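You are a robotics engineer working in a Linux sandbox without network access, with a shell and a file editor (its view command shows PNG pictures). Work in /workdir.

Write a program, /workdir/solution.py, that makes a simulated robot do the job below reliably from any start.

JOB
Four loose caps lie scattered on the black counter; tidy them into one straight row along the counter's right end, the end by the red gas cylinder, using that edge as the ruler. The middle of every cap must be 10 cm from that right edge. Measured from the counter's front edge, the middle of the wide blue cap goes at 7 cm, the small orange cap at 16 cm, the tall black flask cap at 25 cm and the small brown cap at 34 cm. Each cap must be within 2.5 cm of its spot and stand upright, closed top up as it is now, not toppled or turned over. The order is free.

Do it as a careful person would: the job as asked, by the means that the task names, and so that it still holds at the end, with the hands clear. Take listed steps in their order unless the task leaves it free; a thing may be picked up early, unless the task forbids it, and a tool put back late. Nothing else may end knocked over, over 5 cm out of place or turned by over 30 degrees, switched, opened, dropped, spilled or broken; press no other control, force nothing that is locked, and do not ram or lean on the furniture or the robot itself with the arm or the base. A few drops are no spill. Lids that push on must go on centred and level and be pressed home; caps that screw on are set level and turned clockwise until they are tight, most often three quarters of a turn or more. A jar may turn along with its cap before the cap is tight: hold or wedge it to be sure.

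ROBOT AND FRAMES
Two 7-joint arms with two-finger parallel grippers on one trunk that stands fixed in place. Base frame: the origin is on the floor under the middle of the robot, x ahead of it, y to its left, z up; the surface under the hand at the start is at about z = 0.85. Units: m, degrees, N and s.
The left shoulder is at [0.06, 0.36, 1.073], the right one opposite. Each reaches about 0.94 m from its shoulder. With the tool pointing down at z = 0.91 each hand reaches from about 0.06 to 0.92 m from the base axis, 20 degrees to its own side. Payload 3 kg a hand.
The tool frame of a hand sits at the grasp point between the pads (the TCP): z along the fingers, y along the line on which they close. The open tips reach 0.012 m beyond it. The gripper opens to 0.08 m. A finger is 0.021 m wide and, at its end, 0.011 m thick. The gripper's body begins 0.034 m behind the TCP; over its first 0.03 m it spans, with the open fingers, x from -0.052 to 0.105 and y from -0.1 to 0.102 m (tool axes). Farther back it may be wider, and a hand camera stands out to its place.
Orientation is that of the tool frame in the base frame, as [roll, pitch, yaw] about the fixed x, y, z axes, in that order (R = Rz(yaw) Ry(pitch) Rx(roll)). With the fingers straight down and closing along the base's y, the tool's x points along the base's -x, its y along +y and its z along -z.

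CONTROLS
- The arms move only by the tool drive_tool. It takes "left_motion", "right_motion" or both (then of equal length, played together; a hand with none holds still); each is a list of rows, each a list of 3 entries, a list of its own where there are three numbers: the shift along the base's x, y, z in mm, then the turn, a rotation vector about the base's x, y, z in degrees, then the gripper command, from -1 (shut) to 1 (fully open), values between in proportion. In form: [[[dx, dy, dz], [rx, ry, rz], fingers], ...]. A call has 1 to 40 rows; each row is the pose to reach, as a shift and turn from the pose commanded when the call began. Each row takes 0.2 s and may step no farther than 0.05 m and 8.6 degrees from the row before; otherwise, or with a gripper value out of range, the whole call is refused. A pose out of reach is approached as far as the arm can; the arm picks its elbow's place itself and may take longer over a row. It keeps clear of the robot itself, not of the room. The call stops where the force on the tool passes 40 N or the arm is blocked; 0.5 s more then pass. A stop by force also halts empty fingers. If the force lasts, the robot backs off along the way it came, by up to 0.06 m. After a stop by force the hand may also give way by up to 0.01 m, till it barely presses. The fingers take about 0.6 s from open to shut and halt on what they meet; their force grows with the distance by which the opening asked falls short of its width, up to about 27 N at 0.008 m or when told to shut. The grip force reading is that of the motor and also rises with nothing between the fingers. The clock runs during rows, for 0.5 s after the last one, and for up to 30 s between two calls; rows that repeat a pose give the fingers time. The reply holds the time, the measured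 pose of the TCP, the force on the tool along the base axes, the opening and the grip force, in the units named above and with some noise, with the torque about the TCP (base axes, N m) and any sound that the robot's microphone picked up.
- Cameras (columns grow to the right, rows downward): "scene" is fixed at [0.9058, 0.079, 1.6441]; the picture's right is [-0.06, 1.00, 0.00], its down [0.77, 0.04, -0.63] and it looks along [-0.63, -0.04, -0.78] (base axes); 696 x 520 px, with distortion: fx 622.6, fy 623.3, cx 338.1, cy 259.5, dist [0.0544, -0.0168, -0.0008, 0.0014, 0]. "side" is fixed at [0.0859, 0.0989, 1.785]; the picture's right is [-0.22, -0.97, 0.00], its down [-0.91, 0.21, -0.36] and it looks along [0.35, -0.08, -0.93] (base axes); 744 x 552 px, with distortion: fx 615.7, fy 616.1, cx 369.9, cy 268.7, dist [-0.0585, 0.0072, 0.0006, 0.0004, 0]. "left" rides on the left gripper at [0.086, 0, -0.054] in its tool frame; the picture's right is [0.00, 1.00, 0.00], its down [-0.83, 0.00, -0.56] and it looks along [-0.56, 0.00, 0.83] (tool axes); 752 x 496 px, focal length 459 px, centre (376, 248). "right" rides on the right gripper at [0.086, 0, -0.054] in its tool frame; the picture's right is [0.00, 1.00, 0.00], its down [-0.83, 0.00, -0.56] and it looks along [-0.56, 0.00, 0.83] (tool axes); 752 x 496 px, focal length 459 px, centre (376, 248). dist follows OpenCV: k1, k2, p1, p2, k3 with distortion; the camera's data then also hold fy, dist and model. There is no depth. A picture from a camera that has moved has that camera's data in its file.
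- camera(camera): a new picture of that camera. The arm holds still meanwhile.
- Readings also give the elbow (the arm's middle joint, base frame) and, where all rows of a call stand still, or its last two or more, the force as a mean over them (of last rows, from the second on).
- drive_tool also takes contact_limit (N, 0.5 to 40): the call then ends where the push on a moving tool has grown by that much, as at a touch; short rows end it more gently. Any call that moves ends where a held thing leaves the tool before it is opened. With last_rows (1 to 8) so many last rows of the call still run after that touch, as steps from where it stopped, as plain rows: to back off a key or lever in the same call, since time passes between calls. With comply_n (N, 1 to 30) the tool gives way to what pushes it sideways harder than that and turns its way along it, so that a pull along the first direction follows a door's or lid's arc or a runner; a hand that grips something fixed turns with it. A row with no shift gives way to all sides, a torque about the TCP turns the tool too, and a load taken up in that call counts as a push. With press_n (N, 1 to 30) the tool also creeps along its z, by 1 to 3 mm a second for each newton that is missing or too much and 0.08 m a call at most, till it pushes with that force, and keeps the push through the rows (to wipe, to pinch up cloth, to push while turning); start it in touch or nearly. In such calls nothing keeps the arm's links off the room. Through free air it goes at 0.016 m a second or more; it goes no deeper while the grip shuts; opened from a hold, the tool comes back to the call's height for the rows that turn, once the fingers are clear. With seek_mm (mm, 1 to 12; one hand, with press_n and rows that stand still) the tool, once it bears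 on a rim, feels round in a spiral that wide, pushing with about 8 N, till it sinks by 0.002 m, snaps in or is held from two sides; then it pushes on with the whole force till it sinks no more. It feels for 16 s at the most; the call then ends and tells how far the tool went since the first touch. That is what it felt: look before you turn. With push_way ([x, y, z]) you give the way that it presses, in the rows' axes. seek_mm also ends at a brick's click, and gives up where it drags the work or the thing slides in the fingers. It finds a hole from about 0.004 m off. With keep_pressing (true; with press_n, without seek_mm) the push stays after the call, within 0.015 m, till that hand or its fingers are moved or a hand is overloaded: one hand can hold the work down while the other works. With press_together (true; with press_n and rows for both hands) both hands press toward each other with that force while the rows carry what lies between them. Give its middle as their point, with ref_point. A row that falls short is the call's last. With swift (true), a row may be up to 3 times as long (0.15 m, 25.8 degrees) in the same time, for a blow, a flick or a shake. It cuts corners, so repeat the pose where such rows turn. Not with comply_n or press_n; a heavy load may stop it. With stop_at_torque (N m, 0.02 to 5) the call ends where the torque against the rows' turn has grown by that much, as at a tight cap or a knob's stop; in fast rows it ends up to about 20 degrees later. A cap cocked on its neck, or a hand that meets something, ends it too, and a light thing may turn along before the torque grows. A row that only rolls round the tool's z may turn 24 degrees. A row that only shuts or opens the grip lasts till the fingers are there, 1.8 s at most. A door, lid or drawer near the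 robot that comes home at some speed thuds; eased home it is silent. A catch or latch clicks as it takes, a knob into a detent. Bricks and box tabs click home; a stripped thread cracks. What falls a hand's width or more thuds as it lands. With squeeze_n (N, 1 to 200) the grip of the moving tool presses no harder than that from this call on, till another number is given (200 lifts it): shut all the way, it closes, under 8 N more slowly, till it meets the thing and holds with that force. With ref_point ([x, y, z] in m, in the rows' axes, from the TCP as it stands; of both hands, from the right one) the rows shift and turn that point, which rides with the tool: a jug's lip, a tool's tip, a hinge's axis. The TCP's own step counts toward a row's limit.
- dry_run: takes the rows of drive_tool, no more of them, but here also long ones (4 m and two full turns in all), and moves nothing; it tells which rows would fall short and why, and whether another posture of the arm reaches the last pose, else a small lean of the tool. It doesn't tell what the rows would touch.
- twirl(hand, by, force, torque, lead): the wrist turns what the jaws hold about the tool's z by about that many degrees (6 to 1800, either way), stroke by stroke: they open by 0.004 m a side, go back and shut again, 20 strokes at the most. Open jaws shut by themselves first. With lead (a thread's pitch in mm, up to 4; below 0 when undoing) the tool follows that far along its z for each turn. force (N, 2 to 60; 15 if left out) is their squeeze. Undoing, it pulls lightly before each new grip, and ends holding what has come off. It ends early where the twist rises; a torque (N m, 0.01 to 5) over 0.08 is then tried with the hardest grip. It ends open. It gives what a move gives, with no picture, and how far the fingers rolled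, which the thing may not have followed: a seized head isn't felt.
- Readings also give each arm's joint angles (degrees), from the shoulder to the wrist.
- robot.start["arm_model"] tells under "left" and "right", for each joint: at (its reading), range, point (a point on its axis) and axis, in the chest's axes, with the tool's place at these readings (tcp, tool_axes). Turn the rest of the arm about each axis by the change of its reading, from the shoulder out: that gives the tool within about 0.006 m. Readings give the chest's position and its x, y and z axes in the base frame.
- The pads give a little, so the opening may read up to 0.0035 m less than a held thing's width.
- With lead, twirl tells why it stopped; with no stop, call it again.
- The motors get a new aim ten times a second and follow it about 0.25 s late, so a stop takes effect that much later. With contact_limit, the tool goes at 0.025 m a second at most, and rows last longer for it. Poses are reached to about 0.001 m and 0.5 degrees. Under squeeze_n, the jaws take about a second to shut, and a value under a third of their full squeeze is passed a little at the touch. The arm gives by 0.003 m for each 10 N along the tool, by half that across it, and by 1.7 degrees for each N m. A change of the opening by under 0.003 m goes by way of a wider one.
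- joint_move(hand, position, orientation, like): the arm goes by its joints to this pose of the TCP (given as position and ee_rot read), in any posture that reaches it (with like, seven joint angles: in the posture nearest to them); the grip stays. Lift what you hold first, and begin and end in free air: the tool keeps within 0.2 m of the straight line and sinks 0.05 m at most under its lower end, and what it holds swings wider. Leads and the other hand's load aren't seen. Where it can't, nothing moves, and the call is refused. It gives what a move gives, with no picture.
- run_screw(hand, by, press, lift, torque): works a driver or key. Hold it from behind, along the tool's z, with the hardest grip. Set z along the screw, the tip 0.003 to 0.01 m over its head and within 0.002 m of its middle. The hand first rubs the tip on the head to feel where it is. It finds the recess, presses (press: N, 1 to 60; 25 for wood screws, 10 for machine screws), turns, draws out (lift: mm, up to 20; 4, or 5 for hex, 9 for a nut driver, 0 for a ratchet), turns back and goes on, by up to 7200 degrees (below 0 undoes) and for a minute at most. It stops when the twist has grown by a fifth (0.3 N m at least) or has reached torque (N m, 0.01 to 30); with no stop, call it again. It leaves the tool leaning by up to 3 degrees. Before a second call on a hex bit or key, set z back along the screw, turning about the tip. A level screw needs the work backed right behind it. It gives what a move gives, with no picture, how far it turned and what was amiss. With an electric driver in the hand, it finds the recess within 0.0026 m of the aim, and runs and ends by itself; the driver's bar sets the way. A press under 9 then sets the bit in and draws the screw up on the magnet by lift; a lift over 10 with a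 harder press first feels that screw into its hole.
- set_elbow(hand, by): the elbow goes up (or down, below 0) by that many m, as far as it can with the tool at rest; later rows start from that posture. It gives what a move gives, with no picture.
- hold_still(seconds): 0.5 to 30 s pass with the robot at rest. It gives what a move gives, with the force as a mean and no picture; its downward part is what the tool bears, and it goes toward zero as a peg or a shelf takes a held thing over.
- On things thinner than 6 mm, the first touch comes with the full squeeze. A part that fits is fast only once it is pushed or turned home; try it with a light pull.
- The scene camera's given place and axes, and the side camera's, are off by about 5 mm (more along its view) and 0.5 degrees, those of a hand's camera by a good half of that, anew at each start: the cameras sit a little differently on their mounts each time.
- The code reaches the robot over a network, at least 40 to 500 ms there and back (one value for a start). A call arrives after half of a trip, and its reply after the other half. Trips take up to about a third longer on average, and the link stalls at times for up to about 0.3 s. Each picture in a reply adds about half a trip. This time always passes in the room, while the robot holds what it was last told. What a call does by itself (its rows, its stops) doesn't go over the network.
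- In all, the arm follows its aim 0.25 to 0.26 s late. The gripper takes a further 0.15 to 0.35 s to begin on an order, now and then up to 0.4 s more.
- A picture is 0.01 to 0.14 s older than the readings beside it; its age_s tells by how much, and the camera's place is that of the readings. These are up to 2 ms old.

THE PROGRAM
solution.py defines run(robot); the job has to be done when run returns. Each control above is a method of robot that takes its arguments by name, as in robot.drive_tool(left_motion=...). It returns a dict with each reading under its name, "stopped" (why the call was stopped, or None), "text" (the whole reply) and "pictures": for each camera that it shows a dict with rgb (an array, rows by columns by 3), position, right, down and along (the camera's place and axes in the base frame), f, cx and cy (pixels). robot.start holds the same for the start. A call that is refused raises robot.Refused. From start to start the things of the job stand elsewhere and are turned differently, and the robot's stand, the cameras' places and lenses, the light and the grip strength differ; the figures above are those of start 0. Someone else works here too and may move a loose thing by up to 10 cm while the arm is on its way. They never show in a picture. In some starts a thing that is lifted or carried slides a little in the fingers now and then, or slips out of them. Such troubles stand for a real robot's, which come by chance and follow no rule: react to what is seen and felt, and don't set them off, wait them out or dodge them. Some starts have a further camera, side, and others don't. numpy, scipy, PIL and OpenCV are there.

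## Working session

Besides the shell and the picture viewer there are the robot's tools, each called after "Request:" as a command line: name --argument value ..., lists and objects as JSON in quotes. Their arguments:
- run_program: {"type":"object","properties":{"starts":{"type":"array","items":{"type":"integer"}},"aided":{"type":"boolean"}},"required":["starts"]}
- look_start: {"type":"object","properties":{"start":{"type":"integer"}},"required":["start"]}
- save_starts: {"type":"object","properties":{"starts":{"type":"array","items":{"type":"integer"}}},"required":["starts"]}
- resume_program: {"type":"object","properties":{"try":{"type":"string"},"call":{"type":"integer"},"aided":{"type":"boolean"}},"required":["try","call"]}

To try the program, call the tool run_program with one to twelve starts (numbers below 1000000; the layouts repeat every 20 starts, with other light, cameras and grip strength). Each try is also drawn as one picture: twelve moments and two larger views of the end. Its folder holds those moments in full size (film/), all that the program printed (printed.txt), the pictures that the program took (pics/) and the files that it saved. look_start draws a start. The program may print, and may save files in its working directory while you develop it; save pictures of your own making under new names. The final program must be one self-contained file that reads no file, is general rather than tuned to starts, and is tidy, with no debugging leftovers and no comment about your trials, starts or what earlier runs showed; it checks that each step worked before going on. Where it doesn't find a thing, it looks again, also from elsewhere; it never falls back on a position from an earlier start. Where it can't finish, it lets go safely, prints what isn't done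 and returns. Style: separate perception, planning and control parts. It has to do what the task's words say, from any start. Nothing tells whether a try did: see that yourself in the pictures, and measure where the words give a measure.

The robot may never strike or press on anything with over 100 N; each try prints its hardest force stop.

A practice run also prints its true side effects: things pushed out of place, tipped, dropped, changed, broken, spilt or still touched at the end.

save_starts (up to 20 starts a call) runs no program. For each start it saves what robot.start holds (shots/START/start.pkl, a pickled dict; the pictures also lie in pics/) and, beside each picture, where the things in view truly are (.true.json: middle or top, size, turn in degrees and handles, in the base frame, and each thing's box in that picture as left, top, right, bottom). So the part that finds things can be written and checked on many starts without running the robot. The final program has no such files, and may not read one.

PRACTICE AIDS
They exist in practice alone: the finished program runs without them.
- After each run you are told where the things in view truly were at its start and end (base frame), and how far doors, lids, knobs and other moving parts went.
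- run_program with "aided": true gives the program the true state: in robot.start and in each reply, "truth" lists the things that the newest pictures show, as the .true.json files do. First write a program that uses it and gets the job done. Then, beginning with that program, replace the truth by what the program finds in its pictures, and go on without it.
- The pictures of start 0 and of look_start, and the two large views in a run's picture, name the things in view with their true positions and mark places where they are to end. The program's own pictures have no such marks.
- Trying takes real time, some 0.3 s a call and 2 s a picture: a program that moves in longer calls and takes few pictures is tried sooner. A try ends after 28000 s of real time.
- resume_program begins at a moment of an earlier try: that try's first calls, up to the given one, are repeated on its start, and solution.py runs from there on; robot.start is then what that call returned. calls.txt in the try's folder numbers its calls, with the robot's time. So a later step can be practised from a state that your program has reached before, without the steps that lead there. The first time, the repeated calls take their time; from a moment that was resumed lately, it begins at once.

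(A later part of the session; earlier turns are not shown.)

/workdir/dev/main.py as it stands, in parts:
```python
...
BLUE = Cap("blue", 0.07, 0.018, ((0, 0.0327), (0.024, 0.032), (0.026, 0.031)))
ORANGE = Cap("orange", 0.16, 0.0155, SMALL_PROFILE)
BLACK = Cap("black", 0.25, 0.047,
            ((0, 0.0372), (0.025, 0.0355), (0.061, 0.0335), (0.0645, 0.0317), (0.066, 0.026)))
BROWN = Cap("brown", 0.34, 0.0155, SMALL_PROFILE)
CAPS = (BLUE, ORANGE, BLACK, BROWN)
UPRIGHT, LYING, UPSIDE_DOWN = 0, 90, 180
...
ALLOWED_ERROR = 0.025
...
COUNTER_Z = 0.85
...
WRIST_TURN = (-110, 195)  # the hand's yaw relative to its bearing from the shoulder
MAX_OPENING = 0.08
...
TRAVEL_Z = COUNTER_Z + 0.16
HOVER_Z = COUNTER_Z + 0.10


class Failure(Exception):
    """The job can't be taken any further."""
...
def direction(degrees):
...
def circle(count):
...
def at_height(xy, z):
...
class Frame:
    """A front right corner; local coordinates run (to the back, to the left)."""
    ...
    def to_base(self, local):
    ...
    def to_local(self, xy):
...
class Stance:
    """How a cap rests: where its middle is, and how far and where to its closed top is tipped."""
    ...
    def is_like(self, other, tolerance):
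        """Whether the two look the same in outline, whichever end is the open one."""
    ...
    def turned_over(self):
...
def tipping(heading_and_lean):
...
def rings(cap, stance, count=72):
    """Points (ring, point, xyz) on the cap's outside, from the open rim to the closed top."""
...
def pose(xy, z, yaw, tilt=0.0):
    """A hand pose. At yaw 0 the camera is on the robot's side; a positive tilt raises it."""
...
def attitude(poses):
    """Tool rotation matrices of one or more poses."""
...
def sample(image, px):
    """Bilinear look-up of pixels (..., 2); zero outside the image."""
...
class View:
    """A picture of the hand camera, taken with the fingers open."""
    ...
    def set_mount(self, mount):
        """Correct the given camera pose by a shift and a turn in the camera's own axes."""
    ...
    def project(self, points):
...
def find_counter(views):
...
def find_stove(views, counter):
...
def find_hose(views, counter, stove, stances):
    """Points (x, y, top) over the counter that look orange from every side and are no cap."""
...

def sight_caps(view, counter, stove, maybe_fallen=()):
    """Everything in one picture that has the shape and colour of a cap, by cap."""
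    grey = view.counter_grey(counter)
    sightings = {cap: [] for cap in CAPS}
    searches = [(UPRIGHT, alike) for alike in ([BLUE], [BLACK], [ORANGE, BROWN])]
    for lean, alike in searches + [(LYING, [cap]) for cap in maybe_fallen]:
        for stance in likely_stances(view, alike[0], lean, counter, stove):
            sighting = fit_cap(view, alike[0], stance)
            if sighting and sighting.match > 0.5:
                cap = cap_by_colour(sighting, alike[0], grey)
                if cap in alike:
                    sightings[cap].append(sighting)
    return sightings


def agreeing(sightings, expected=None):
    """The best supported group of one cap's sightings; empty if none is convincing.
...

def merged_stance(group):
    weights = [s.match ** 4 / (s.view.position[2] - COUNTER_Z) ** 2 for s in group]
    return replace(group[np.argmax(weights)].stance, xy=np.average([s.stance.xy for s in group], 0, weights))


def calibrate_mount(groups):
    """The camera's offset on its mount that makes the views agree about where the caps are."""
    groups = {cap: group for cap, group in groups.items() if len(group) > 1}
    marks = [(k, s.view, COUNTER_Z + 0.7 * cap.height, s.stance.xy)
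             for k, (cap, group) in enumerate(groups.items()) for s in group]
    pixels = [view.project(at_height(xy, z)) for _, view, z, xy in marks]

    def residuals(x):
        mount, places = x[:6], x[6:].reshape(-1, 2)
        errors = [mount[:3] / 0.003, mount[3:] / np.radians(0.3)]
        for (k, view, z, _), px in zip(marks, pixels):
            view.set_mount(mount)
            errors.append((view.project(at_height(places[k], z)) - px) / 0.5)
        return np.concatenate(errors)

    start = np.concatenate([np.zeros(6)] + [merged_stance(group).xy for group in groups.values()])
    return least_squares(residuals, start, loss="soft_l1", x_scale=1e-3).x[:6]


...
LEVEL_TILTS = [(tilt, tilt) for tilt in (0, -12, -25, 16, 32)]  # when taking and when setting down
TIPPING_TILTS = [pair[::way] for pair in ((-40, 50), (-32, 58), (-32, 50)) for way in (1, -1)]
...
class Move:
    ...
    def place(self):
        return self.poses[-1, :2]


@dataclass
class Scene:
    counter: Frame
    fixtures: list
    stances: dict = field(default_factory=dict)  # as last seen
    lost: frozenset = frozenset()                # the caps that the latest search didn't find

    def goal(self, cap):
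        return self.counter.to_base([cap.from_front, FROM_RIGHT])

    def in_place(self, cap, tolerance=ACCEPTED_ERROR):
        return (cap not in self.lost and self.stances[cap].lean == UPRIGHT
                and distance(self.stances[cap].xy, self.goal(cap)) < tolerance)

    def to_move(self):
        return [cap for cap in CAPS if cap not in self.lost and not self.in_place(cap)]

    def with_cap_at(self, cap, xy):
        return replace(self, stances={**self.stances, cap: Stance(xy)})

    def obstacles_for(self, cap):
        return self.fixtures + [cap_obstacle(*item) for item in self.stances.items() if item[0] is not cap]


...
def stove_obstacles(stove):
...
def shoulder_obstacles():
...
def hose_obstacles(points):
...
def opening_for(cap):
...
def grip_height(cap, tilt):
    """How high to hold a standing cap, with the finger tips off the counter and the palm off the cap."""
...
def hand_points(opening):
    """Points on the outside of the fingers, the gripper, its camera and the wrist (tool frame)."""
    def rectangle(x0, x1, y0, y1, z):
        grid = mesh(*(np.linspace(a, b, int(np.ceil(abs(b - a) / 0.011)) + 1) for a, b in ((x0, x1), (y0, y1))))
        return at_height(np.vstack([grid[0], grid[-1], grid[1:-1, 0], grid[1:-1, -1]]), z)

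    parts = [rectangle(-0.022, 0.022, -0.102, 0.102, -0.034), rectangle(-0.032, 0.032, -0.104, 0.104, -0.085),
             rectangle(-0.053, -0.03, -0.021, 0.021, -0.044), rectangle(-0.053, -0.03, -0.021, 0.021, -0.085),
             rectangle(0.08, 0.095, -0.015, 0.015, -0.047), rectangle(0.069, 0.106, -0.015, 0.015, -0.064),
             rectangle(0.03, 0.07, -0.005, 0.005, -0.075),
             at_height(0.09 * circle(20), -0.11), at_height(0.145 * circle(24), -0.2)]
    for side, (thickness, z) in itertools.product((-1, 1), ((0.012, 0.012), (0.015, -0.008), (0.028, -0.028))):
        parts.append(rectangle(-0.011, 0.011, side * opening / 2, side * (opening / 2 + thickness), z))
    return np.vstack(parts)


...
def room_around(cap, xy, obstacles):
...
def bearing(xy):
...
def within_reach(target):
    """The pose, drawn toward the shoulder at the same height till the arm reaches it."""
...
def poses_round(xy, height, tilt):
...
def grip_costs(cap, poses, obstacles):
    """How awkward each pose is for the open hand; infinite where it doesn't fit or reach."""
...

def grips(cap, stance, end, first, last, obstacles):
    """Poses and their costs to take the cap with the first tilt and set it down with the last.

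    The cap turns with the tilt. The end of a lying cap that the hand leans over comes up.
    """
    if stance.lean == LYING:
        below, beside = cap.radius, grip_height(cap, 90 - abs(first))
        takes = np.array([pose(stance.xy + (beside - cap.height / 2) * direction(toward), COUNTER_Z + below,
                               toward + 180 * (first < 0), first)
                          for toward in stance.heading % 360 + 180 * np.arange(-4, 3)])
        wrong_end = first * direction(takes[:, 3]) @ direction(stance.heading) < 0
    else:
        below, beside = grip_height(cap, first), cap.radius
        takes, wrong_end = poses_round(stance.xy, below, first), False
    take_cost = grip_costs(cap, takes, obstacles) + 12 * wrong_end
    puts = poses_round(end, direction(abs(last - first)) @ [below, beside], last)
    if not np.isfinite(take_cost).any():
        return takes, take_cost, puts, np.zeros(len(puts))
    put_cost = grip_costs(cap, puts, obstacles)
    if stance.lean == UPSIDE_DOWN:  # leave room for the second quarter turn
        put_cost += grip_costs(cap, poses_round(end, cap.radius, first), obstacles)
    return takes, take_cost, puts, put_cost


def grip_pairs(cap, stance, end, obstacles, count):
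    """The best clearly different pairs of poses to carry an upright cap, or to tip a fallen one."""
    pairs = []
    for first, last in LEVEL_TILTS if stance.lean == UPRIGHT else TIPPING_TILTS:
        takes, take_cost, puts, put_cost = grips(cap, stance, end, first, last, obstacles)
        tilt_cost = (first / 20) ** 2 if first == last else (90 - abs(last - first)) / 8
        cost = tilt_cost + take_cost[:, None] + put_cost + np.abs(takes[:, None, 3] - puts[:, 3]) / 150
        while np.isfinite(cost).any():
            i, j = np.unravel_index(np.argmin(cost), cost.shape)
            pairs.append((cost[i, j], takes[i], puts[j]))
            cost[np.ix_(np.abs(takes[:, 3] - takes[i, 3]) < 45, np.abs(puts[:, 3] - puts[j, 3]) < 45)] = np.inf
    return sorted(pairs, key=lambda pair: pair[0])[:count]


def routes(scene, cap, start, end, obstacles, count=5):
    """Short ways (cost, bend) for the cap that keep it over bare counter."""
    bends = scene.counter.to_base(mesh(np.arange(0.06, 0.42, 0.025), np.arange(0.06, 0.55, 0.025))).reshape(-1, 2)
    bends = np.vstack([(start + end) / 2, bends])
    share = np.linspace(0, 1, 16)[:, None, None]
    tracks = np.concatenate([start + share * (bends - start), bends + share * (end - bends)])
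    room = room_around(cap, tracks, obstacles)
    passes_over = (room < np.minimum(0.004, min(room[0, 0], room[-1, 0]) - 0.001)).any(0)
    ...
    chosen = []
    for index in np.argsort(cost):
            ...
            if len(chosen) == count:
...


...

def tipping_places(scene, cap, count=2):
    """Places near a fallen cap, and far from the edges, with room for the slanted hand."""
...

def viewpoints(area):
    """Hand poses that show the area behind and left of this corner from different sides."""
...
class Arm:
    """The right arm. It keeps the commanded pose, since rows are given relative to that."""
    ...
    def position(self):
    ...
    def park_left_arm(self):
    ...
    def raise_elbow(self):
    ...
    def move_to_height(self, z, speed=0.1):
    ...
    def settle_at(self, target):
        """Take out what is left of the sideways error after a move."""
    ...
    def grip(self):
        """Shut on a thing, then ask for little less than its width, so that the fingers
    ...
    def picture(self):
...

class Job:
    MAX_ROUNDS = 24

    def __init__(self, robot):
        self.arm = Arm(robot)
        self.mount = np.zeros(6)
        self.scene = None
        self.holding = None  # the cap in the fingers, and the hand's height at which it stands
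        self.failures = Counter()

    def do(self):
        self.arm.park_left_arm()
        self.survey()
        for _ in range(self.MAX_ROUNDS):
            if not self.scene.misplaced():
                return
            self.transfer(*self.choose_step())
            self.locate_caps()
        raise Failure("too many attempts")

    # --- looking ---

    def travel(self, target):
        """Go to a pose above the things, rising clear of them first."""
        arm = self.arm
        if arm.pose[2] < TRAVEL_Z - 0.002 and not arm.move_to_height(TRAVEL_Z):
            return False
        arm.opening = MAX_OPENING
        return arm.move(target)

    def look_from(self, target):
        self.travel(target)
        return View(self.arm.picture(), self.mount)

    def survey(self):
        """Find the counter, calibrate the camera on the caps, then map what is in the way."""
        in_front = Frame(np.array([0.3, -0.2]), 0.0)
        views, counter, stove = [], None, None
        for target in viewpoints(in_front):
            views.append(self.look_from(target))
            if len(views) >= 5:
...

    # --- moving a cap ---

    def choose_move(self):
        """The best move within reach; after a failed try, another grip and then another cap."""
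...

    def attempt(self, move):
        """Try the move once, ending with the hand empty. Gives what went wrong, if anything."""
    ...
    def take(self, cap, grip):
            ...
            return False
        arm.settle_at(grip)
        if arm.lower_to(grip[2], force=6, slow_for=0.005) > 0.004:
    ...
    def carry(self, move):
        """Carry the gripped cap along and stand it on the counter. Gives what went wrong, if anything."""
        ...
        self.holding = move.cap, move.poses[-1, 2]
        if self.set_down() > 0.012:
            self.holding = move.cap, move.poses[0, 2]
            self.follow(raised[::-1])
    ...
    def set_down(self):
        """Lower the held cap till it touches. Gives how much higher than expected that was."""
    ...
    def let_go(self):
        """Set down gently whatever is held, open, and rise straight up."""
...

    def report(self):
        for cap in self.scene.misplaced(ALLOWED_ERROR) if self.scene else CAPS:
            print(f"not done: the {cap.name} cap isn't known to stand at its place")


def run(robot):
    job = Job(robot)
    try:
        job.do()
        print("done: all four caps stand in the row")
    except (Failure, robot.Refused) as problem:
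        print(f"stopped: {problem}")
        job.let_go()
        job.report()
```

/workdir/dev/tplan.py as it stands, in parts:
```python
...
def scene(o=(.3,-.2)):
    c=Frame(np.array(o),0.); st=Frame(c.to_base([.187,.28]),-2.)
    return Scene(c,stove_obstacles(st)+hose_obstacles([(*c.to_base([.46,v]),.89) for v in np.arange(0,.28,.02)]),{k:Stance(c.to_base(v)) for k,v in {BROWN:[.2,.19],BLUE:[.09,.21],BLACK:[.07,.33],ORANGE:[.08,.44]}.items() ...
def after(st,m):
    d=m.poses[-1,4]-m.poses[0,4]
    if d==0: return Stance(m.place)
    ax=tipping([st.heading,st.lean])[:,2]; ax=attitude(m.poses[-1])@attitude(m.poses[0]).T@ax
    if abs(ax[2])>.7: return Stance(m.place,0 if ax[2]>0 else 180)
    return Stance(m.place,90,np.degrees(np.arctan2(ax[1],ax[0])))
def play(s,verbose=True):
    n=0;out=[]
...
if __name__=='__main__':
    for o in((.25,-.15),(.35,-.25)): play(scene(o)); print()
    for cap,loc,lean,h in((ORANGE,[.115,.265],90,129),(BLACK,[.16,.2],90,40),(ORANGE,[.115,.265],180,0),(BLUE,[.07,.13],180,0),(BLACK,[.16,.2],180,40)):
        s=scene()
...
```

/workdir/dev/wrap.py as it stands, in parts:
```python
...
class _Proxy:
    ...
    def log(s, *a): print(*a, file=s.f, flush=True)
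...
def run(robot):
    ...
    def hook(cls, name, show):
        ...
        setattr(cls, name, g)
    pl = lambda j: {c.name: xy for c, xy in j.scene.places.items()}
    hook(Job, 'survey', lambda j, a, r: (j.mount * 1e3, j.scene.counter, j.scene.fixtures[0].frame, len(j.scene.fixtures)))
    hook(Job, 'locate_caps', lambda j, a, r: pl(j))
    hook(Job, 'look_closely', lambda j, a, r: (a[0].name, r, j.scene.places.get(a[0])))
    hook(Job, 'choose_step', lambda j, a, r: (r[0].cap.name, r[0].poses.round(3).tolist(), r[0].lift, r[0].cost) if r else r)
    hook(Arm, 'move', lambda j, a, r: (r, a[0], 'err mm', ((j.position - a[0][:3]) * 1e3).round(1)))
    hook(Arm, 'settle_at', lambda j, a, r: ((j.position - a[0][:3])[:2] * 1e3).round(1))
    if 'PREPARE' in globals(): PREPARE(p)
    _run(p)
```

```bash
cd /workdir && python - <<'EOF'
s=open('dev/main.py').read()
def rep(a,b,n=1):
    global s
    assert s.count(a)==n,(a,s.count(a)); s=s.replace(a,b)
rep('''def sight_caps(view, counter, stove, maybe_fallen=()):''','''def with_open_end_found(view, cap, stance):
    """The stance, turned over if the end that faces the camera looks like the other one.

    The open end shows a rim round a darker, unevenly lit hollow; the closed top is smooth.
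    """
    body = rings(cap, stance, 36)
    ends = body[[0, -1]].mean(1)
    toward_camera = view.position - ends.mean(0)
    facing = (ends[1] - ends[0]) @ toward_camera / cap.height / np.linalg.norm(toward_camera)
    if stance.lean == LYING and (abs(facing) < 0.3 or cap is BLACK):  # the black one's taper tells
        return stance

    def tone(radii):
        points = ends[int(facing > 0)] + radii[:, None, None] * (body[0] - ends[0]) / cap.radius
        return np.log(sample(view.rgb, view.project(points)).max(-1) + 10)

    rim, middle = tone(np.linspace(0.875, 0.975, 5) * cap.radius), tone(np.linspace(0.3, 0.85, 16) * cap.profile[-1][1])
    if stance.lean == LYING:
        hollow = np.ptp(np.percentile(middle, [10, 90])) > 0.37
    else:
        hollow = np.median(rim.max(0) - np.median(middle, 0)) > 0.26
    return stance.turned_over() if hollow == (facing > 0) else stance


def sight_caps(view, counter, stove, maybe_fallen=()):''')
rep('''    for lean, alike in searches + [(LYING, [cap]) for cap in maybe_fallen]:''','''    searches += [(lean, [cap]) for cap in maybe_fallen for lean in (LYING, UPSIDE_DOWN)]
    for lean, alike in searches:''')
rep('''                    sightings[cap].append(sighting)''','''                    sightings[cap].append(replace(sighting, stance=with_open_end_found(view, cap, sighting.stance)))''')
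rep('''    counter: Frame
    fixtures: list
''','''    counter: Frame
    stove: Frame
    fixtures: list
''')
rep('''    parts = [rectangle(-0.022, 0.022, -0.102, 0.102, -0.034), rectangle(-0.032, 0.032, -0.104, 0.104, -0.085),
             rectangle(-0.053, -0.03, -0.021, 0.021, -0.044), rectangle(-0.053, -0.03, -0.021, 0.021, -0.085),
             rectangle(0.08, 0.095, -0.015, 0.015, -0.047), rectangle(0.069, 0.106, -0.015, 0.015, -0.064),
             rectangle(0.03, 0.07, -0.005, 0.005, -0.075),
             at_height(0.09 * circle(20), -0.11), at_height(0.145 * circle(24), -0.2)]
''','''    parts = [rectangle(0.08, 0.095, -0.015, 0.015, -0.047), rectangle(0.069, 0.106, -0.015, 0.015, -0.064),
             rectangle(0.03, 0.07, -0.005, 0.005, -0.075),
             at_height(0.09 * circle(20), -0.11), at_height(0.145 * circle(24), -0.2)]
    for half_width, z in ((0.022, -0.034), (0.029, -0.048), (0.032, -0.066), (0.032, -0.085)):
        parts.append(rectangle(-half_width, half_width, -0.103, 0.103, z))
    for z in (-0.042, -0.063, -0.085):
        parts.append(rectangle(-0.053, -0.03, -0.024, 0.024, z))
''')
rep('''HOVER_Z = COUNTER_Z + 0.10
''','''HOVER = 0.087  # over a cap's top, for a close look
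''')
a=s.index('class Job:'); b=s.index('    # --- moving a cap ---')
s=s[:a]+'''class Job:
    MAX_ROUNDS = 30

    def __init__(self, robot):
        self.arm = Arm(robot)
        self.mount = np.zeros(6)
        self.scene = None
        self.holding = None    # the cap in the fingers, and the hand's height at which it stands
        self.doubtful = set()  # the caps that may have fallen over
        self.failures = Counter()

    def do(self):
        self.arm.park_left_arm()
        self.survey()
        idle_rounds = 0
        for _ in range(self.MAX_ROUNDS):
            if all(map(self.scene.in_place, CAPS)):
                return
            move = self.approach()
            if move:
                self.attempt(move)
            idle_rounds = 0 if move else idle_rounds + 1
            if idle_rounds > 3:
                raise Failure("no cap that is left can be found and gripped")
            self.locate_caps()
        raise Failure("too many attempts")

    def note_mishap(self, cap, what):
        print(f"the {cap.name} cap {what}")
        self.failures[cap] += 1
        self.doubtful.add(cap)

    # --- looking ---

    def look_from(self, target):
        """Go to the pose, by way of a height that clears everything, and take a picture."""
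        arm = self.arm
        if arm.pose[2] > TRAVEL_Z - 0.002 or arm.move_to_height(TRAVEL_Z):
            arm.opening = MAX_OPENING
            if arm.move(np.r_[target[:2], max(target[2], TRAVEL_Z), target[3:]]) and target[2] < TRAVEL_Z:
                arm.move(target, 0.12)
        return View(arm.picture(), self.mount)

    def survey(self):
        """Find the counter, calibrate the camera on the caps, then map what is in the way."""
        in_front = Frame(np.array([0.3, -0.2]), 0.0)
        views, counter, stove = [], None, None
        for target in viewpoints(in_front):
            views.append(self.look_from(target))
            if len(views) >= 5:
                counter = find_counter(views)
                stove = counter and find_stove(views, counter)
                if stove:
                    break
        else:
            raise Failure("the counter's corner or the stove wasn't found")
        groups = sighted_together([sight_caps(view, counter, stove) for view in views], {})
        self.mount = calibrate_mount(groups)
        for view in views:
            view.set_mount(self.mount)
        counter = find_counter(views) or counter
        stove = find_stove(views, counter) or stove
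        surveyed = merged_stances(groups)
        self.scene = Scene(counter, stove, shoulder_obstacles() + stove_obstacles(stove), surveyed)
        self.locate_caps()
        hose = find_hose(views, counter, stove, [*surveyed.values(), *self.scene.stances.values()])
        self.scene.fixtures += hose_obstacles(hose)

    def locate_caps(self):
        """Look from one side after another till all caps are seen; inspect any that may have fallen."""
        scene, seen = self.scene, []
        for target in viewpoints(scene.counter):
            view = self.look_from(target)
            seen.append(sight_caps(view, scene.counter, scene.stove, self.doubtful))
            found = merged_stances(sighted_together(seen, scene.stances))
            if len(found) == len(CAPS):
                break
        scene.stances, scene.lost = {**scene.stances, **found}, frozenset(CAPS) - set(found)
        self.doubtful |= scene.lost | {cap for cap, stance in found.items() if stance.lean != UPRIGHT}
        self.arm.raise_elbow()
        for cap in CAPS:
            if cap in self.doubtful and cap in found:
                self.look_closely(cap, inspection_yaw(scene.stances[cap]))

    def look_closely(self, cap, yaw):
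        """Measure the cap from just above it. Gives the caps that aren't as expected; None if it is gone."""
        scene = self.scene
        view = self.look_from(within_reach(pose(scene.stances[cap].xy, COUNTER_Z + cap.height + HOVER, yaw)))
        seen = sight_caps(view, scene.counter, scene.stove, self.doubtful & {cap})
        found = merged_stances(sighted_together([seen], scene.stances))
        if cap not in found:
            return None
        if found[cap].lean == UPRIGHT:
            self.doubtful.discard(cap)
        changed = {other: stance for other, stance in found.items()
                   if other in scene.stances and (other is cap or other not in self.doubtful)
                   and not (stance.lean == scene.stances[other].lean and stance.is_like(scene.stances[other], 0.008))}
        scene.stances = {**scene.stances, **changed, cap: found[cap]}
        return list(changed)

'''+s[b:]
a=s.index('    def attempt(self, move):'); b=s.index('        arm.settle_at(grip)')
s=s[:a]+'''    def approach(self):
        """Choose a move and bring the hand over its cap, choosing anew if things turn out to have moved."""
        for _ in range(4):
            move = self.choose_move()
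            if not move:
                return None
            planned = self.scene.stances[move.cap]
            changed = self.look_closely(move.cap, move.poses[0, 3])
            if changed is None:
                self.note_mishap(move.cap, "is no longer where it was")
                return None
            if not changed:
                move.poses[0, :2] += self.scene.stances[move.cap].xy - planned.xy
                return move
        return None

    def attempt(self, move):
        """Try the move once, ending with the hand empty and clear."""
        problem = self.carry(move) if self.take(move.cap, move.poses[0]) else "wasn't gripped"
        self.let_go()
        if problem:
            self.note_mishap(move.cap, problem)

    def take(self, cap, grip):
        arm = self.arm
        arm.opening = opening_for(cap)
        if not arm.move(np.r_[grip[:2], arm.pose[2], grip[3:]], 0.1):
            return False
'''+s[b:]
rep('''        if self.set_down() > 0.012:
''','''        if self.set_down() > 0.012 and not move.tips:
''')
rep('''        return self.poses[-1, :2]

''','''        return self.poses[-1, :2]

    @property
    def tips(self):
        return self.poses[0, 4] != self.poses[-1, 4]

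''')
a=s.index('    def report(self):')
s=s[:a]+'''    def report(self):
        left = [cap for cap in CAPS if not (self.scene and self.scene.in_place(cap, ALLOWED_ERROR))]
        for cap in left:
            print(f"not done: the {cap.name} cap isn't known to stand at its place")
        if not left:
            print("done: all four caps stand in the row")


def run(robot):
    job = Job(robot)
    try:
        job.do()
    except (Failure, robot.Refused) as problem:
        print(f"stopped: {problem}")
    finally:
        job.let_go()
    job.report()
'''
a=s.index('def merged_stance(group):'); b=s.index('def calibrate_mount')
s=s[:a]+'''def sighted_together(seen, expected):
    """From the sightings in several pictures, the convincing group for each cap that has one."""
    groups = {cap: agreeing([s for sightings in seen for s in sightings[cap]], expected.get(cap)) for cap in CAPS}
    return {cap: group for cap, group in groups.items() if group}


def merged_stances(groups):
    def merged(group):
        weights = [s.match ** 4 / (s.view.position[2] - COUNTER_Z) ** 2 for s in group]
        return replace(group[np.argmax(weights)].stance, xy=np.average([s.stance.xy for s in group], 0, weights))

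    return {cap: merged(group) for cap, group in groups.items()}


'''+s[b:]
rep("[merged_stance(group).xy for group in groups.values()]","[stance.xy for stance in merged_stances(groups).values()]")
rep('''def viewpoints(area):''','''def inspection_yaw(stance):
    """An easy yaw for the wrist, at which the camera sees one end of a lying cap."""
    easy = bearing(stance.xy) + np.mean(WRIST_TURN)
    return easy + (stance.heading - easy + 90) % 180 - 90 if stance.lean == LYING else easy


def viewpoints(area):''')
open('dev/main.py','w').write(s)
t=open('dev/tplan.py').read()
t=t.replace("return Scene(c,stove_obstacles(st)","return Scene(c,st,shoulder_obstacles()+stove_obstacles(st)")
open('dev/tplan.py','w').write(t)
EOF
python dev/tplan.py
```

```text
blue 0 [0.09  0.21  0.08  0.155 0.07  0.1  ] z [0.018 0.018] [60. 60. 60.] [0. 0.] lift 0.026 cost 0.7 [0.028 0.091] 10.1s
brown 0 [0.2   0.19  0.27  0.145 0.34  0.1  ] z [0.015 0.015] [50. 45. 40.] [0. 0.] lift 0.025 cost 1.1 [0.024 0.023] 3.9s
black 0 [0.07  0.33  0.135 0.235 0.25  0.1  ] z [0.047 0.047] [40. 40. 40.] [0. 0.] lift 0.037 cost 1.8 [0.028 0.042] 1.4s
orange 0 [0.08 0.44 0.12 0.27 0.16 0.1 ] z [0.017 0.017] [220. 195. 170.] [16. 16.] lift 0.025 cost 4.3 [0.021 0.017] 0.5s

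blue 0 [0.09  0.21  0.08  0.155 0.07  0.1  ] z [0.018 0.018] [60. 60. 60.] [0. 0.] lift 0.026 cost 0.8 [0.028 0.091] 10.2s
brown 0 [0.2   0.19  0.27  0.145 0.34  0.1  ] z [0.015 0.015] [50. 45. 40.] [0. 0.] lift 0.025 cost 1.2 [0.024 0.023] 4.3s
black 0 [0.07  0.33  0.135 0.235 0.25  0.1  ] z [0.047 0.047] [30. 30. 30.] [0. 0.] lift 0.037 cost 1.8 [0.044 0.05 ] 1.5s
orange 0 [0.08 0.44 0.12 0.27 0.16 0.1 ] z [0.017 0.017] [220. 195. 170.] [16. 16.] lift 0.025 cost 4.3 [0.021 0.017] 0.6s

orange 90 [0.109 0.273 0.06  0.26  0.08  0.34 ] z [0.02  0.021] [129.     97.313  50.   ] [ 50. -32.] lift 0.041 cost 8.9 [0.005 0.025] 0.6s
orange 0 [0.08  0.34  0.085 0.26  0.16  0.1  ] z [0.017 0.017] [160. 160. 160.] [16. 16.] lift 0.025 cost 3.2 [0.027 0.017] 0.4s

black 90 [0.142 0.185 0.19  0.18  0.22  0.16 ] z [0.037 0.057] [220. 175. 130.] [ 50. -40.] lift 0.037 cost 15.5 [0.011 0.027] 18.6s
black 180 [0.22 0.16 0.22 0.12 0.22 0.08] z [0.062 0.037] [-40. -40. -40.] [ 50. -40.] lift 0.037 cost 0.8 [0.043 0.034] 1.9s
black 90 [0.238 0.065 0.22  0.08  0.22  0.08 ] z [0.037 0.057] [-40. -40. -40.] [ 50. -40.] lift 0.037 cost 0.2 [0.024 0.036] 1.4s
black 0 [0.22  0.08  0.235 0.09  0.25  0.1  ] z [0.047 0.047] [30. 30. 30.] [0. 0.] lift 0.037 cost 0.2 [0.084 0.05 ] 0.9s
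orange 0 [0.08 0.44 0.12 0.27 0.16 0.1 ] z [0.017 0.017] [220. 195. 170.] [16. 16.] lift 0.025 cost 4.3 [0.021 0.017] 0.4s


blue 180 [0.07  0.13  0.075 0.125 0.08  0.12 ] z [0.019 0.033] [100. 100. 100.] [ 50. -40.] lift 0.026 cost 0.4 [0.028 0.024] 0.8s
blue 90 [0.079 0.126 0.08  0.12  0.08  0.12 ] z [0.033 0.019] [100. 100. 100.] [ 58. -32.] lift 0.026 cost 0.5 [0.02  0.024] 0.9s
orange 0 [0.08 0.44 0.16 0.11 0.16 0.1 ] z [0.017 0.017] [220.    200.572 200.   ] [16. 16.] lift 0.025 cost 4.2 [0.021 0.017] 1.0s
blue 0 [0.08  0.12  0.075 0.11  0.07  0.1  ] z [0.018 0.018] [30. 30. 30.] [0. 0.] lift 0.026 cost 0.2 [0.029 0.044] 0.2s

black 180 [0.16 0.2  0.12 0.22 0.08 0.24] z [0.062 0.045] [170. 170. 170.] [ 50. -32.] lift 0.037 cost 3.0 [0.024 0.016] 1.2s
black 90 [0.061 0.243 0.08  0.24  0.08  0.24 ] z [0.037 0.053] [170. 170. 170.] [ 58. -32.] lift 0.037 cost 0.4 [0.049 0.023] 0.9s
black 0 [0.08  0.24  0.165 0.17  0.25  0.1  ] z [0.047 0.047] [50. 50. 50.] [0. 0.] lift 0.037 cost 1.4 [0.053 0.035] 0.8s
orange 0 [0.08 0.44 0.12 0.27 0.16 0.1 ] z [0.017 0.017] [220. 195. 170.] [16. 16.] lift 0.025 cost 4.3 [0.021 0.017] 0.4s
```

```bash
cd /workdir && cat > /tmp/d.py <<'EOF'
import sys; sys.path.insert(0,'dev')
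from tplan import *
s=scene()
for c in CAPS:
    if c is not ORANGE: s=s.with_cap_at(c,s.goal(c))
s.stances[ORANGE]=Stance(s.counter.to_base([.115,.265]),180,0)
pl=tipping_places(s,ORANGE); print([s.counter.to_local(p) for p in pl])
ob=s.obstacles_for(ORANGE)
for p in pl:
  for f,l in TIPPING_TILTS:
    t,tc,pu,pc=grips(ORANGE,s.stances[ORANGE],p,f,l,ob); print(f,l,tc.min(),pc.min(),t[np.isfinite(tc),3], grip_costs(ORANGE,pu,ob).min())
EOF
python /tmp/d.py
```

```text
[array([0.08, 0.26]), array([0.08, 0.34])]
-40 50 inf 0.0 [] 0.12883991379663906
50 -40 0.16645301493024528 inf [140. 150. 160. 170. 180. 190. 200. 210. 220. 230.] inf
-32 58 0.00021365173642139487 inf [-40. -30. -20. -10.   0.  10.  20.  30.  40.  50.  60.  70.  80.  90.] inf
58 -32 inf 0.0 [] 0.004493419536694283
-32 50 0.00021365173642139487 inf [-40. -30. -20. -10.   0.  10.  20.  30.  40.  50.  60.  70.  80.  90.] 0.12883991379663906
50 -32 0.16645301493024528 inf [140. 150. 160. 170. 180. 190. 200. 210. 220. 230.] 0.004493419536694283
-40 50 inf 0.0 [] 0.13769873845198805
50 -40 0.16645301493024528 inf [140. 150. 160. 170. 180. 190. 200. 210. 220. 230.] inf
-32 58 0.00021365173642139487 inf [-40. -30. -20. -10.   0.  10.  20.  30.  40.  50.  60.  70.  80.  90.] inf
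58 -32 inf 0.0 [] 0.012951960306803375
-32 50 0.00021365173642139487 inf [-40. -30. -20. -10.   0.  10.  20.  30.  40.  50.  60.  70.  80.  90.] 0.13769873845198805
50 -32 0.16645301493024528 inf [140. 150. 160. 170. 180. 190. 200. 210. 220. 230.] 0.012951960306803375
```

```bash
cd /workdir && python - <<'EOF'
s=open('dev/main.py').read()
def rep(a,b,n=1):
    global s
    assert s.count(a)==n,(a,s.count(a)); s=s.replace(a,b)
rep('''        below, beside = cap.radius, grip_height(cap, 90 - abs(first))
''','''        below, beside = cap.radius, cap.height / 2 if first == last else grip_height(cap, 90 - abs(first))
''')
rep('''        wrong_end = first * direction(takes[:, 3]) @ direction(stance.heading) < 0
''','''        wrong_end = (first - last) * direction(takes[:, 3]) @ direction(stance.heading) < 0
''')
rep('''    if stance.lean == UPSIDE_DOWN:  # leave room for the second quarter turn
        put_cost += grip_costs(cap, poses_round(end, cap.radius, first), obstacles)
''','''    if stance.lean == UPSIDE_DOWN and first != last:  # leave room for the second quarter turn
        put_cost += np.minimum(grip_costs(cap, poses_round(end, cap.radius, first), obstacles), 8)
''')
rep('''    """The best clearly different pairs of poses to carry an upright cap, or to tip a fallen one."""
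    pairs = []
    for first, last in LEVEL_TILTS if stance.lean == UPRIGHT else TIPPING_TILTS:
        takes, take_cost, puts, put_cost = grips(cap, stance, end, first, last, obstacles)
        tilt_cost = (first / 20) ** 2 if first == last else (90 - abs(last - first)) / 8
''','''    """The best clearly different pairs of poses to carry a cap; a fallen one is tipped if it can be."""
    pairs = []
    fallen = stance.lean != UPRIGHT
    for first, last in LEVEL_TILTS + TIPPING_TILTS * fallen:
        takes, take_cost, puts, put_cost = grips(cap, stance, end, first, last, obstacles)
        tilt_cost = (first / 20) ** 2 + 14 * fallen if first == last else (90 - abs(last - first)) / 8
''')
rep('def tipping_places(scene, cap, count=2):','def tipping_places(scene, cap, count=4):')
open('dev/main.py','w').write(s)
t=open('dev/tplan.py').read()
t=t.replace("    if d==0: return Stance(m.place)\n","")
t=t.replace("    for o in((.25,-.15),(.35,-.25)): play(scene(o)); print()\n","")
open('dev/tplan.py','w').write(t)
EOF
python dev/tplan.py
```

```text
orange 90 [0.109 0.273 0.06  0.31  0.08  0.42 ] z [0.02  0.021] [129.   98.3  50. ] [ 50. -32.] lift 0.038 cost 8.7 [0.005 0.027] 0.6s
orange 0 [0.08 0.42 0.12 0.26 0.16 0.1 ] z [0.017 0.017] [150. 175. 200.] [16. 16.] lift 0.025 cost 4.0 [0.032 0.017] 0.3s

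orange 0 [0.08 0.44 0.06 0.21 0.16 0.1 ] z [0.017 0.017] [-10.     20.415  40.   ] [-12. -12.] lift 0.032 cost 5.9 [0.04  0.013] 33.6s
black 90 [0.16 0.2  0.16 0.2  0.16 0.2 ] z [0.037 0.037] [40. 40. 40.] [0. 0.] lift 0.037 cost 14.0 [0.025 0.025] 19.9s
black 90 [0.16 0.2  0.16 0.2  0.16 0.2 ] z [0.037 0.037] [40. 40. 40.] [0. 0.] lift 0.037 cost 14.0 [0.025 0.025] 19.1s
black 90 [0.16 0.2  0.16 0.2  0.16 0.2 ] z [0.037 0.037] [40. 40. 40.] [0. 0.] lift 0.037 cost 14.0 [0.025 0.025] 22.5s
black 90 [0.16 0.2  0.16 0.2  0.16 0.2 ] z [0.037 0.037] [40. 40. 40.] [0. 0.] lift 0.037 cost 14.0 [0.025 0.025] 23.3s
black 90 [0.16 0.2  0.16 0.2  0.16 0.2 ] z [0.037 0.037] [40. 40. 40.] [0. 0.] lift 0.037 cost 14.0 [0.025 0.025] 22.5s
black 90 [0.16 0.2  0.16 0.2  0.16 0.2 ] z [0.037 0.037] [40. 40. 40.] [0. 0.] lift 0.037 cost 14.0 [0.025 0.025] 21.6s
black 90 [0.16 0.2  0.16 0.2  0.16 0.2 ] z [0.037 0.037] [40. 40. 40.] [0. 0.] lift 0.037 cost 14.0 [0.025 0.025] 21.7s
black 90 [0.16 0.2  0.16 0.2  0.16 0.2 ] z [0.037 0.037] [40. 40. 40.] [0. 0.] lift 0.037 cost 14.0 [0.025 0.025] 21.3s
black 90 [0.16 0.2  0.16 0.2  0.16 0.2 ] z [0.037 0.037] [40. 40. 40.] [0. 0.] lift 0.037 cost 14.0 [0.025 0.025] 21.9s

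orange 180 [0.115 0.265 0.06  0.26  0.08  0.34 ] z [0.019 0.022] [ 50.     86.099 140.   ] [-32.  50.] lift 0.025 cost 10.6 [0.032 0.029] 40.7s
orange 90 [0.072 0.346 0.06  0.235 0.08  0.26 ] z [0.02  0.021] [140.     78.439  60.   ] [ 50. -32.] lift 0.025 cost 14.5 [0.037 0.027] 26.9s
orange 180 [0.08  0.26  0.06  0.235 0.08  0.34 ] z [0.019 0.022] [ 60.     78.439 140.   ] [-32.  50.] lift 0.025 cost 10.5 [0.027 0.029] 32.3s
orange 90 [0.072 0.346 0.06  0.235 0.08  0.26 ] z [0.02  0.021] [140.     78.439  60.   ] [ 50. -32.] lift 0.025 cost 14.5 [0.037 0.027] 30.1s
orange 180 [0.08  0.26  0.06  0.235 0.08  0.34 ] z [0.019 0.022] [ 60.     78.439 140.   ] [-32.  50.] lift 0.025 cost 10.5 [0.027 0.029] 41.5s
orange 90 [0.072 0.346 0.06  0.235 0.08  0.26 ] z [0.02  0.021] [140.     78.439  60.   ] [ 50. -32.] lift 0.025 cost 14.5 [0.037 0.027] 31.5s
orange 180 [0.08  0.26  0.06  0.235 0.08  0.34 ] z [0.019 0.022] [ 60.     78.439 140.   ] [-32.  50.] lift 0.025 cost 10.5 [0.027 0.029] 41.1s
orange 90 [0.072 0.346 0.06  0.235 0.08  0.26 ] z [0.02  0.021] [140.     78.439  60.   ] [ 50. -32.] lift 0.025 cost 14.5 [0.037 0.027] 29.3s
orange 180 [0.08  0.26  0.06  0.235 0.08  0.34 ] z [0.019 0.022] [ 60.     78.439 140.   ] [-32.  50.] lift 0.025 cost 10.5 [0.027 0.029] 35.6s
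orange 90 [0.072 0.346 0.06  0.235 0.08  0.26 ] z [0.02  0.021] [140.     78.439  60.   ] [ 50. -32.] lift 0.025 cost 14.5 [0.037 0.027] 27.1s

blue 180 [0.07  0.13  0.075 0.125 0.08  0.12 ] z [0.019 0.033] [100. 100. 100.] [ 50. -40.] lift 0.026 cost 0.4 [0.028 0.024] 3.3s
blue 90 [0.079 0.126 0.08  0.12  0.08  0.12 ] z [0.033 0.019] [100. 100. 100.] [ 58. -32.] lift 0.026 cost 0.5 [0.02  0.024] 2.1s
orange 0 [0.08 0.44 0.16 0.11 0.16 0.1 ] z [0.017 0.017] [220.    200.572 200.   ] [16. 16.] lift 0.025 cost 4.2 [0.021 0.017] 0.9s
blue 0 [0.08  0.12  0.075 0.11  0.07  0.1  ] z [0.018 0.018] [30. 30. 30.] [0. 0.] lift 0.026 cost 0.2 [0.029 0.044] 0.2s

black 180 [0.16 0.2  0.19 0.14 0.22 0.08] z [0.062 0.037] [-50. -50. -50.] [ 50. -40.] lift 0.037 cost 1.2 [0.024 0.039] 4.4s
black 90 [0.235 0.062 0.22  0.08  0.22  0.08 ] z [0.037 0.057] [-50. -50. -50.] [ 50. -40.] lift 0.037 cost 0.3 [0.024 0.055] 2.0s
black 0 [0.22  0.08  0.235 0.09  0.25  0.1  ] z [0.047 0.047] [30. 30. 30.] [0. 0.] lift 0.037 cost 0.2 [0.084 0.05 ] 1.2s
orange 0 [0.08 0.44 0.12 0.27 0.16 0.1 ] z [0.017 0.017] [220. 195. 170.] [16. 16.] lift 0.025 cost 4.3 [0.021 0.017] 0.3s
```

```bash
cd /workdir && python - <<'EOF'
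s=open('dev/main.py').read()
a=s.index('def grips(cap, stance, end, first, last, obstacles):'); b=s.index('def routes(')
s=s[:a]+'''def taking_poses(cap, stance, first, last):
    """Poses to take the cap with the first tilt, and the height at which it rests again at the last."""
    if stance.lean == LYING:
        below, beside = cap.radius, cap.height / 2 if first == last else grip_height(cap, 90 - abs(first))
        takes = np.array([pose(stance.xy + (beside - cap.height / 2) * direction(toward), COUNTER_Z + below,
                               toward + 180 * (first < 0), first)
                          for toward in stance.heading % 360 + 180 * np.arange(-4, 3)])
    else:
        below, beside = grip_height(cap, first), cap.radius
        takes = poses_round(stance.xy, below, first)
    return takes, direction(abs(last - first)) @ [below, beside]


def stance_after(stance, take, put):
    """How the cap will rest; it turns with the hand."""
    top = attitude(put) @ attitude(take).T @ tipping([stance.heading, stance.lean])[:, 2]
    lean = UPRIGHT if top[2] > 0.7 else UPSIDE_DOWN if top[2] < -0.7 else LYING
    return Stance(put[:2], lean, np.degrees(np.arctan2(top[1], top[0])))


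def righting_cost(cap, stance, obstacles):
    """A rough cost of the quarter turns that the cap needs. The end that the hand leans over comes up."""
    if stance.lean == UPRIGHT:
        return 0
    takes = [taking_poses(cap, stance, *tilts)[0] for tilts in ((-32, 50), (50, -32))]
    if stance.lean == LYING:
        takes = [poses[poses[:, 4] * direction(poses[:, 3]) @ direction(stance.heading) > 0] for poses in takes]
    return stance.lean / 15 + min(20, *(grip_costs(cap, poses, obstacles).min() for poses in takes))


def grip_pairs(cap, stance, end, obstacles, count):
    """The best clearly different pairs of poses to carry a cap, or to bring a fallen one nearer upright."""
    pairs = []
    for first, last in LEVEL_TILTS if stance.lean == UPRIGHT else LEVEL_TILTS[:1] + TIPPING_TILTS:
        takes, height = taking_poses(cap, stance, first, last)
        take_cost = grip_costs(cap, takes, obstacles)
        if not np.isfinite(take_cost).any():
            continue
        puts = poses_round(end, height, last)
        cost = take_cost[:, None] + grip_costs(cap, puts, obstacles) + np.abs(takes[:, None, 3] - puts[:, 3]) / 150
        cost += (first / 20) ** 2 if first == last else (90 - abs(last - first)) / 8
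        while np.isfinite(cost).any():
            i, j = np.unravel_index(np.argmin(cost), cost.shape)
            pairs.append((cost[i, j], takes[i], puts[j]))
            cost[np.ix_(np.abs(takes[:, 3] - takes[i, 3]) < 45, np.abs(puts[:, 3] - puts[j, 3]) < 45)] = np.inf
    if stance.lean != UPRIGHT:
        now = righting_cost(cap, stance, obstacles)
        later = [righting_cost(cap, stance_after(stance, take, put), obstacles) for _, take, put in pairs]
        pairs = [(cost + left, take, put) for (cost, take, put), left in zip(pairs, later) if left < now - 2]
    return sorted(pairs, key=lambda pair: pair[0])[:count]


'''+s[b:]
s=s.replace('def tipping_places(scene, cap, count=4):','def tipping_places(scene, cap, count=3):')
open('dev/main.py','w').write(s)
t=open('dev/tplan.py').read()
a=t.index('def after'); b=t.index('def play')
t=t[:a]+"def after(st,m): return stance_after(st,m.poses[0],m.poses[-1])\n"+t[b:]
open('dev/tplan.py','w').write(t)
EOF
timeout 550 python dev/tplan.py
```

```text
Traceback (most recent call last):
  File "/workdir/dev/tplan.py", line 24, in <module>
    s.stances[cap]=Stance(s.counter.to_base(loc),lean,h); play(s); print()
                                                          ~~~~^^^
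  File "/workdir/dev/tplan.py", line 11, in play
    t=time.time(); st=next_steps(s)
                      ~~~~~~~~~~^^^
  File "/workdir/dev/main.py", line 857, in next_steps
    options = list(ranked_orders(scene))
                   ~~~~~~~~~~~~~^^^^^^^
  File "/workdir/dev/main.py", line 852, in ranked_orders
    return ranking(frozenset())
  File "/workdir/dev/main.py", line 849, in ranking
    options = [(move.cost + ranking(done | {move.cap})[0][0], move) for move in moves]
                                                                                ^^^^^
  File "/workdir/dev/main.py", line 848, in <genexpr>
    moves = filter(None, (best_move(state, cap) for cap in state.to_move()))
                          ~~~~~~~~~^^^^^^^^^^^^
  File "/workdir/dev/main.py", line 837, in best_move
    moves = [move for place in places for move in moves_to(scene, cap, place)]
                                                  ~~~~~~~~^^^^^^^^^^^^^^^^^^^
  File "/workdir/dev/main.py", line 793, in moves_to
    for grip_cost, take, put in grip_pairs(cap, stance, end, obstacles, count):
                                ~~~~~~~~~~^^^^^^^^^^^^^^^^^^^^^^^^^^^^^^^^^^^^
  File "/workdir/dev/main.py", line 744, in grip_pairs
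    now = righting_cost(cap, stance, obstacles)
  File "/workdir/dev/main.py", line 724, in righting_cost
    takes = [poses[poses[:, 4] * direction(poses[:, 3]) @ direction(stance.heading) > 0] for poses in takes]
                   ~~~~~~~~~~~~^~~~~~~~~~~~~~~~~~~~~~~~
ValueError: operands could not be broadcast together with shapes (7,) (7,2) 
```

```bash
cd /workdir && python - <<'EOF'
s=open('dev/main.py').read()
s=s.replace("poses[poses[:, 4] * direction(poses[:, 3]) @ direction(stance.heading) > 0]","poses[attitude(poses)[:, :2, 2] @ direction(stance.heading) < 0]")
open('dev/main.py','w').write(s)
EOF
timeout 550 python dev/tplan.py
```

```text
orange 90 [0.109 0.273 0.06  0.26  0.08  0.34 ] z [0.02  0.021] [129.     97.313  50.   ] [ 50. -32.] lift 0.041 cost 8.9 [0.005 0.025] 0.8s
orange 0 [0.08  0.34  0.085 0.26  0.16  0.1  ] z [0.017 0.017] [160. 160. 160.] [16. 16.] lift 0.025 cost 3.2 [0.027 0.017] 0.4s

black 90 [0.16 0.2  0.19 0.14 0.22 0.08] z [0.037 0.037] [40. 40. 40.] [0. 0.] lift 0.037 cost 7.2 [0.025 0.066] 4.2s
black 90 [0.246 0.102 0.22  0.08  0.22  0.08 ] z [0.037 0.067] [220. 220. 220.] [-32.  58.] lift 0.037 cost 0.6 [0.036 0.044] 8.1s
black 0 [0.22  0.08  0.235 0.09  0.25  0.1  ] z [0.047 0.047] [30. 30. 30.] [0. 0.] lift 0.037 cost 0.2 [0.084 0.05 ] 1.4s
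orange 0 [0.08 0.44 0.12 0.27 0.16 0.1 ] z [0.017 0.017] [220. 195. 170.] [16. 16.] lift 0.025 cost 4.3 [0.021 0.017] 0.6s

blue 0 [0.07  0.1   0.065 0.08  0.06  0.06 ] z [0.018 0.018] [40. 40. 40.] [0. 0.] lift 0.026 cost 0.3 [0.072 0.092] 39.0s
orange 180 [0.115 0.265 0.118 0.223 0.12  0.18 ] z [0.019 0.022] [190. 190. 190.] [ 50. -32.] lift 0.025 cost 13.3 [0.058 0.007] 68.1s
blue 0 [0.06  0.06  0.065 0.08  0.07  0.1  ] z [0.018 0.018] [40. 40. 40.] [0. 0.] lift 0.026 cost 0.3 [0.059 0.028] 1.3s
orange 90 [0.111 0.178 0.06  0.185 0.08  0.24 ] z [0.02  0.021] [ 10.     70.851 130.   ] [-32.  50.] lift 0.025 cost 4.7 [0.011 0.034] 0.6s
orange 0 [0.08 0.24 0.12 0.17 0.16 0.1 ] z [0.017 0.017] [210. 210. 210.] [16. 16.] lift 0.025 cost 2.8 [0.025 0.017] 0.2s

orange 0 [0.08  0.44  0.085 0.41  0.16  0.1  ] z [0.017 0.017] [220.    219.129 210.   ] [16. 16.] lift 0.025 cost 4.0 [0.021 0.018] 5.9s
blue 180 [0.07  0.13  0.075 0.175 0.08  0.22 ] z [0.019 0.033] [120. 120. 120.] [-32.  58.] lift 0.026 cost 7.9 [0.022 0.024] 3.3s
blue 90 [0.083 0.215 0.08  0.22  0.08  0.22 ] z [0.033 0.023] [-60. -60. -50.] [ 50. -32.] lift 0.026 cost 2.3 [0.016 0.025] 1.2s
blue 0 [0.08  0.22  0.075 0.16  0.07  0.1  ] z [0.018 0.018] [40. 40. 40.] [0. 0.] lift 0.026 cost 0.7 [0.04  0.039] 0.3s

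black 180 [0.16 0.2  0.19 0.14 0.22 0.08] z [0.067 0.037] [-50. -50. -50.] [ 58. -32.] lift 0.037 cost 7.2 [0.028 0.047] 9.5s
black 90 [0.235 0.062 0.22  0.08  0.22  0.08 ] z [0.037 0.057] [-50. -50. -50.] [ 50. -40.] lift 0.037 cost 0.3 [0.024 0.055] 5.3s
black 0 [0.22  0.08  0.235 0.09  0.25  0.1  ] z [0.047 0.047] [30. 30. 30.] [0. 0.] lift 0.037 cost 0.2 [0.084 0.05 ] 0.9s
orange 0 [0.08 0.44 0.12 0.27 0.16 0.1 ] z [0.017 0.017] [220. 195. 170.] [16. 16.] lift 0.025 cost 4.3 [0.021 0.017] 0.5s
```

```bash
cd /workdir && python - <<'EOF'
t=open('dev/wrap.py').read()
t=t.replace("pl = lambda j: {c.name: xy for c, xy in j.scene.places.items()}","pl = lambda j: {c.name: (j.scene.counter.to_local(s.xy).round(4).tolist(), s.lean, round(float(s.heading))) for c, s in j.scene.stances.items()}")
t=t.replace("hook(Job, 'locate_caps', lambda j, a, r: pl(j))","hook(Job, 'locate_caps', lambda j, a, r: (pl(j), 'lost', [c.name for c in j.scene.lost], 'doubt', [c.name for c in j.doubtful]))")
t=t.replace("(a[0].name, r, j.scene.places.get(a[0])))","(a[0].name, r and [c.name for c in r], pl(j)[a[0].name]))")
t=t.replace("hook(Job, 'choose_step', lambda j, a, r: (r[0].cap.name, r[0].poses.round(3).tolist(), r[0].lift, r[0].cost) if r else r)","hook(Job, 'choose_move', lambda j, a, r: (r.cap.name, r.poses.round(3).tolist(), r.lift, r.cost) if r else r)\n    hook(Job, 'note_mishap', lambda j, a, r: (a[0].name, a[1]))")
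t=t.replace("j.scene.fixtures[0].frame","j.scene.stove")
t=t.replace("    if 'PREPARE' in globals(): PREPARE(p)","""    global agreeing
    _ag = agreeing
    def agreeing(sightings, expected=None):
        r = _ag(sightings, expected); p.log('    sightings', [(s.stance.xy.round(3).tolist(), s.stance.lean, round(float(s.match), 2), any(s is x for x in r)) for s in sightings]); return r
    if 'PREPARE' in globals(): PREPARE(p)""")
open('dev/wrap.py','w').write(t)
EOF
cat > dev/tstress.py <<'EOF'
import sys,time; sys.path.insert(0,'dev')
from tplan import *
rng=np.random.default_rng(int(sys.argv[1]))
for n in range(int(sys.argv[2])):
    o=(rng.choice([.25,.3,.35]),rng.choice([-.15,-.2,-.25])); s=scene(o)
    for c in (BLUE,BROWN,BLACK,ORANGE)[:rng.choice([0,0,0,1,2,3,4])]: s=s.with_cap_at(c,s.goal(c))
    cap=CAPS[rng.integers(4)]
    while True:
        xy=s.stances[cap].xy+rng.uniform(.03,.1)*direction(rng.uniform(0,360))
        if room_around(cap,xy,s.obstacles_for(cap))>.002 and s.counter.to_local(xy).min()>cap.radius: break
    s=s.with_cap_at(cap,xy); t=time.time(); r=play(s,False)
    print(o[0],o[1],cap.name,s.counter.to_local(xy),'room %.3f'%room_around(cap,xy,s.obstacles_for(cap)),'todo',len(s.to_move()),'%.0fs'%(time.time()-t),r and ' '.join('%s/%.0f/%.0f/%.0f'%(a[:3],b*1e3,c*1e3,d) for a,b,c,d in r),flush=True)
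EOF
(OMP_NUM_THREADS=1 nohup python dev/tstress.py 1 40 > /tmp/s1.txt 2>&1 &) ; (OMP_NUM_THREADS=1 nohup python dev/tstress.py 2 40 > /tmp/s2.txt 2>&1 &) ; cat dev/main.py dev/wrap.py > solution.py; python -c "import solution"; python -m pyflakes dev/main.py 2>/dev/null; awk 'length>120' dev/main.py
```

```text
(no output)
```

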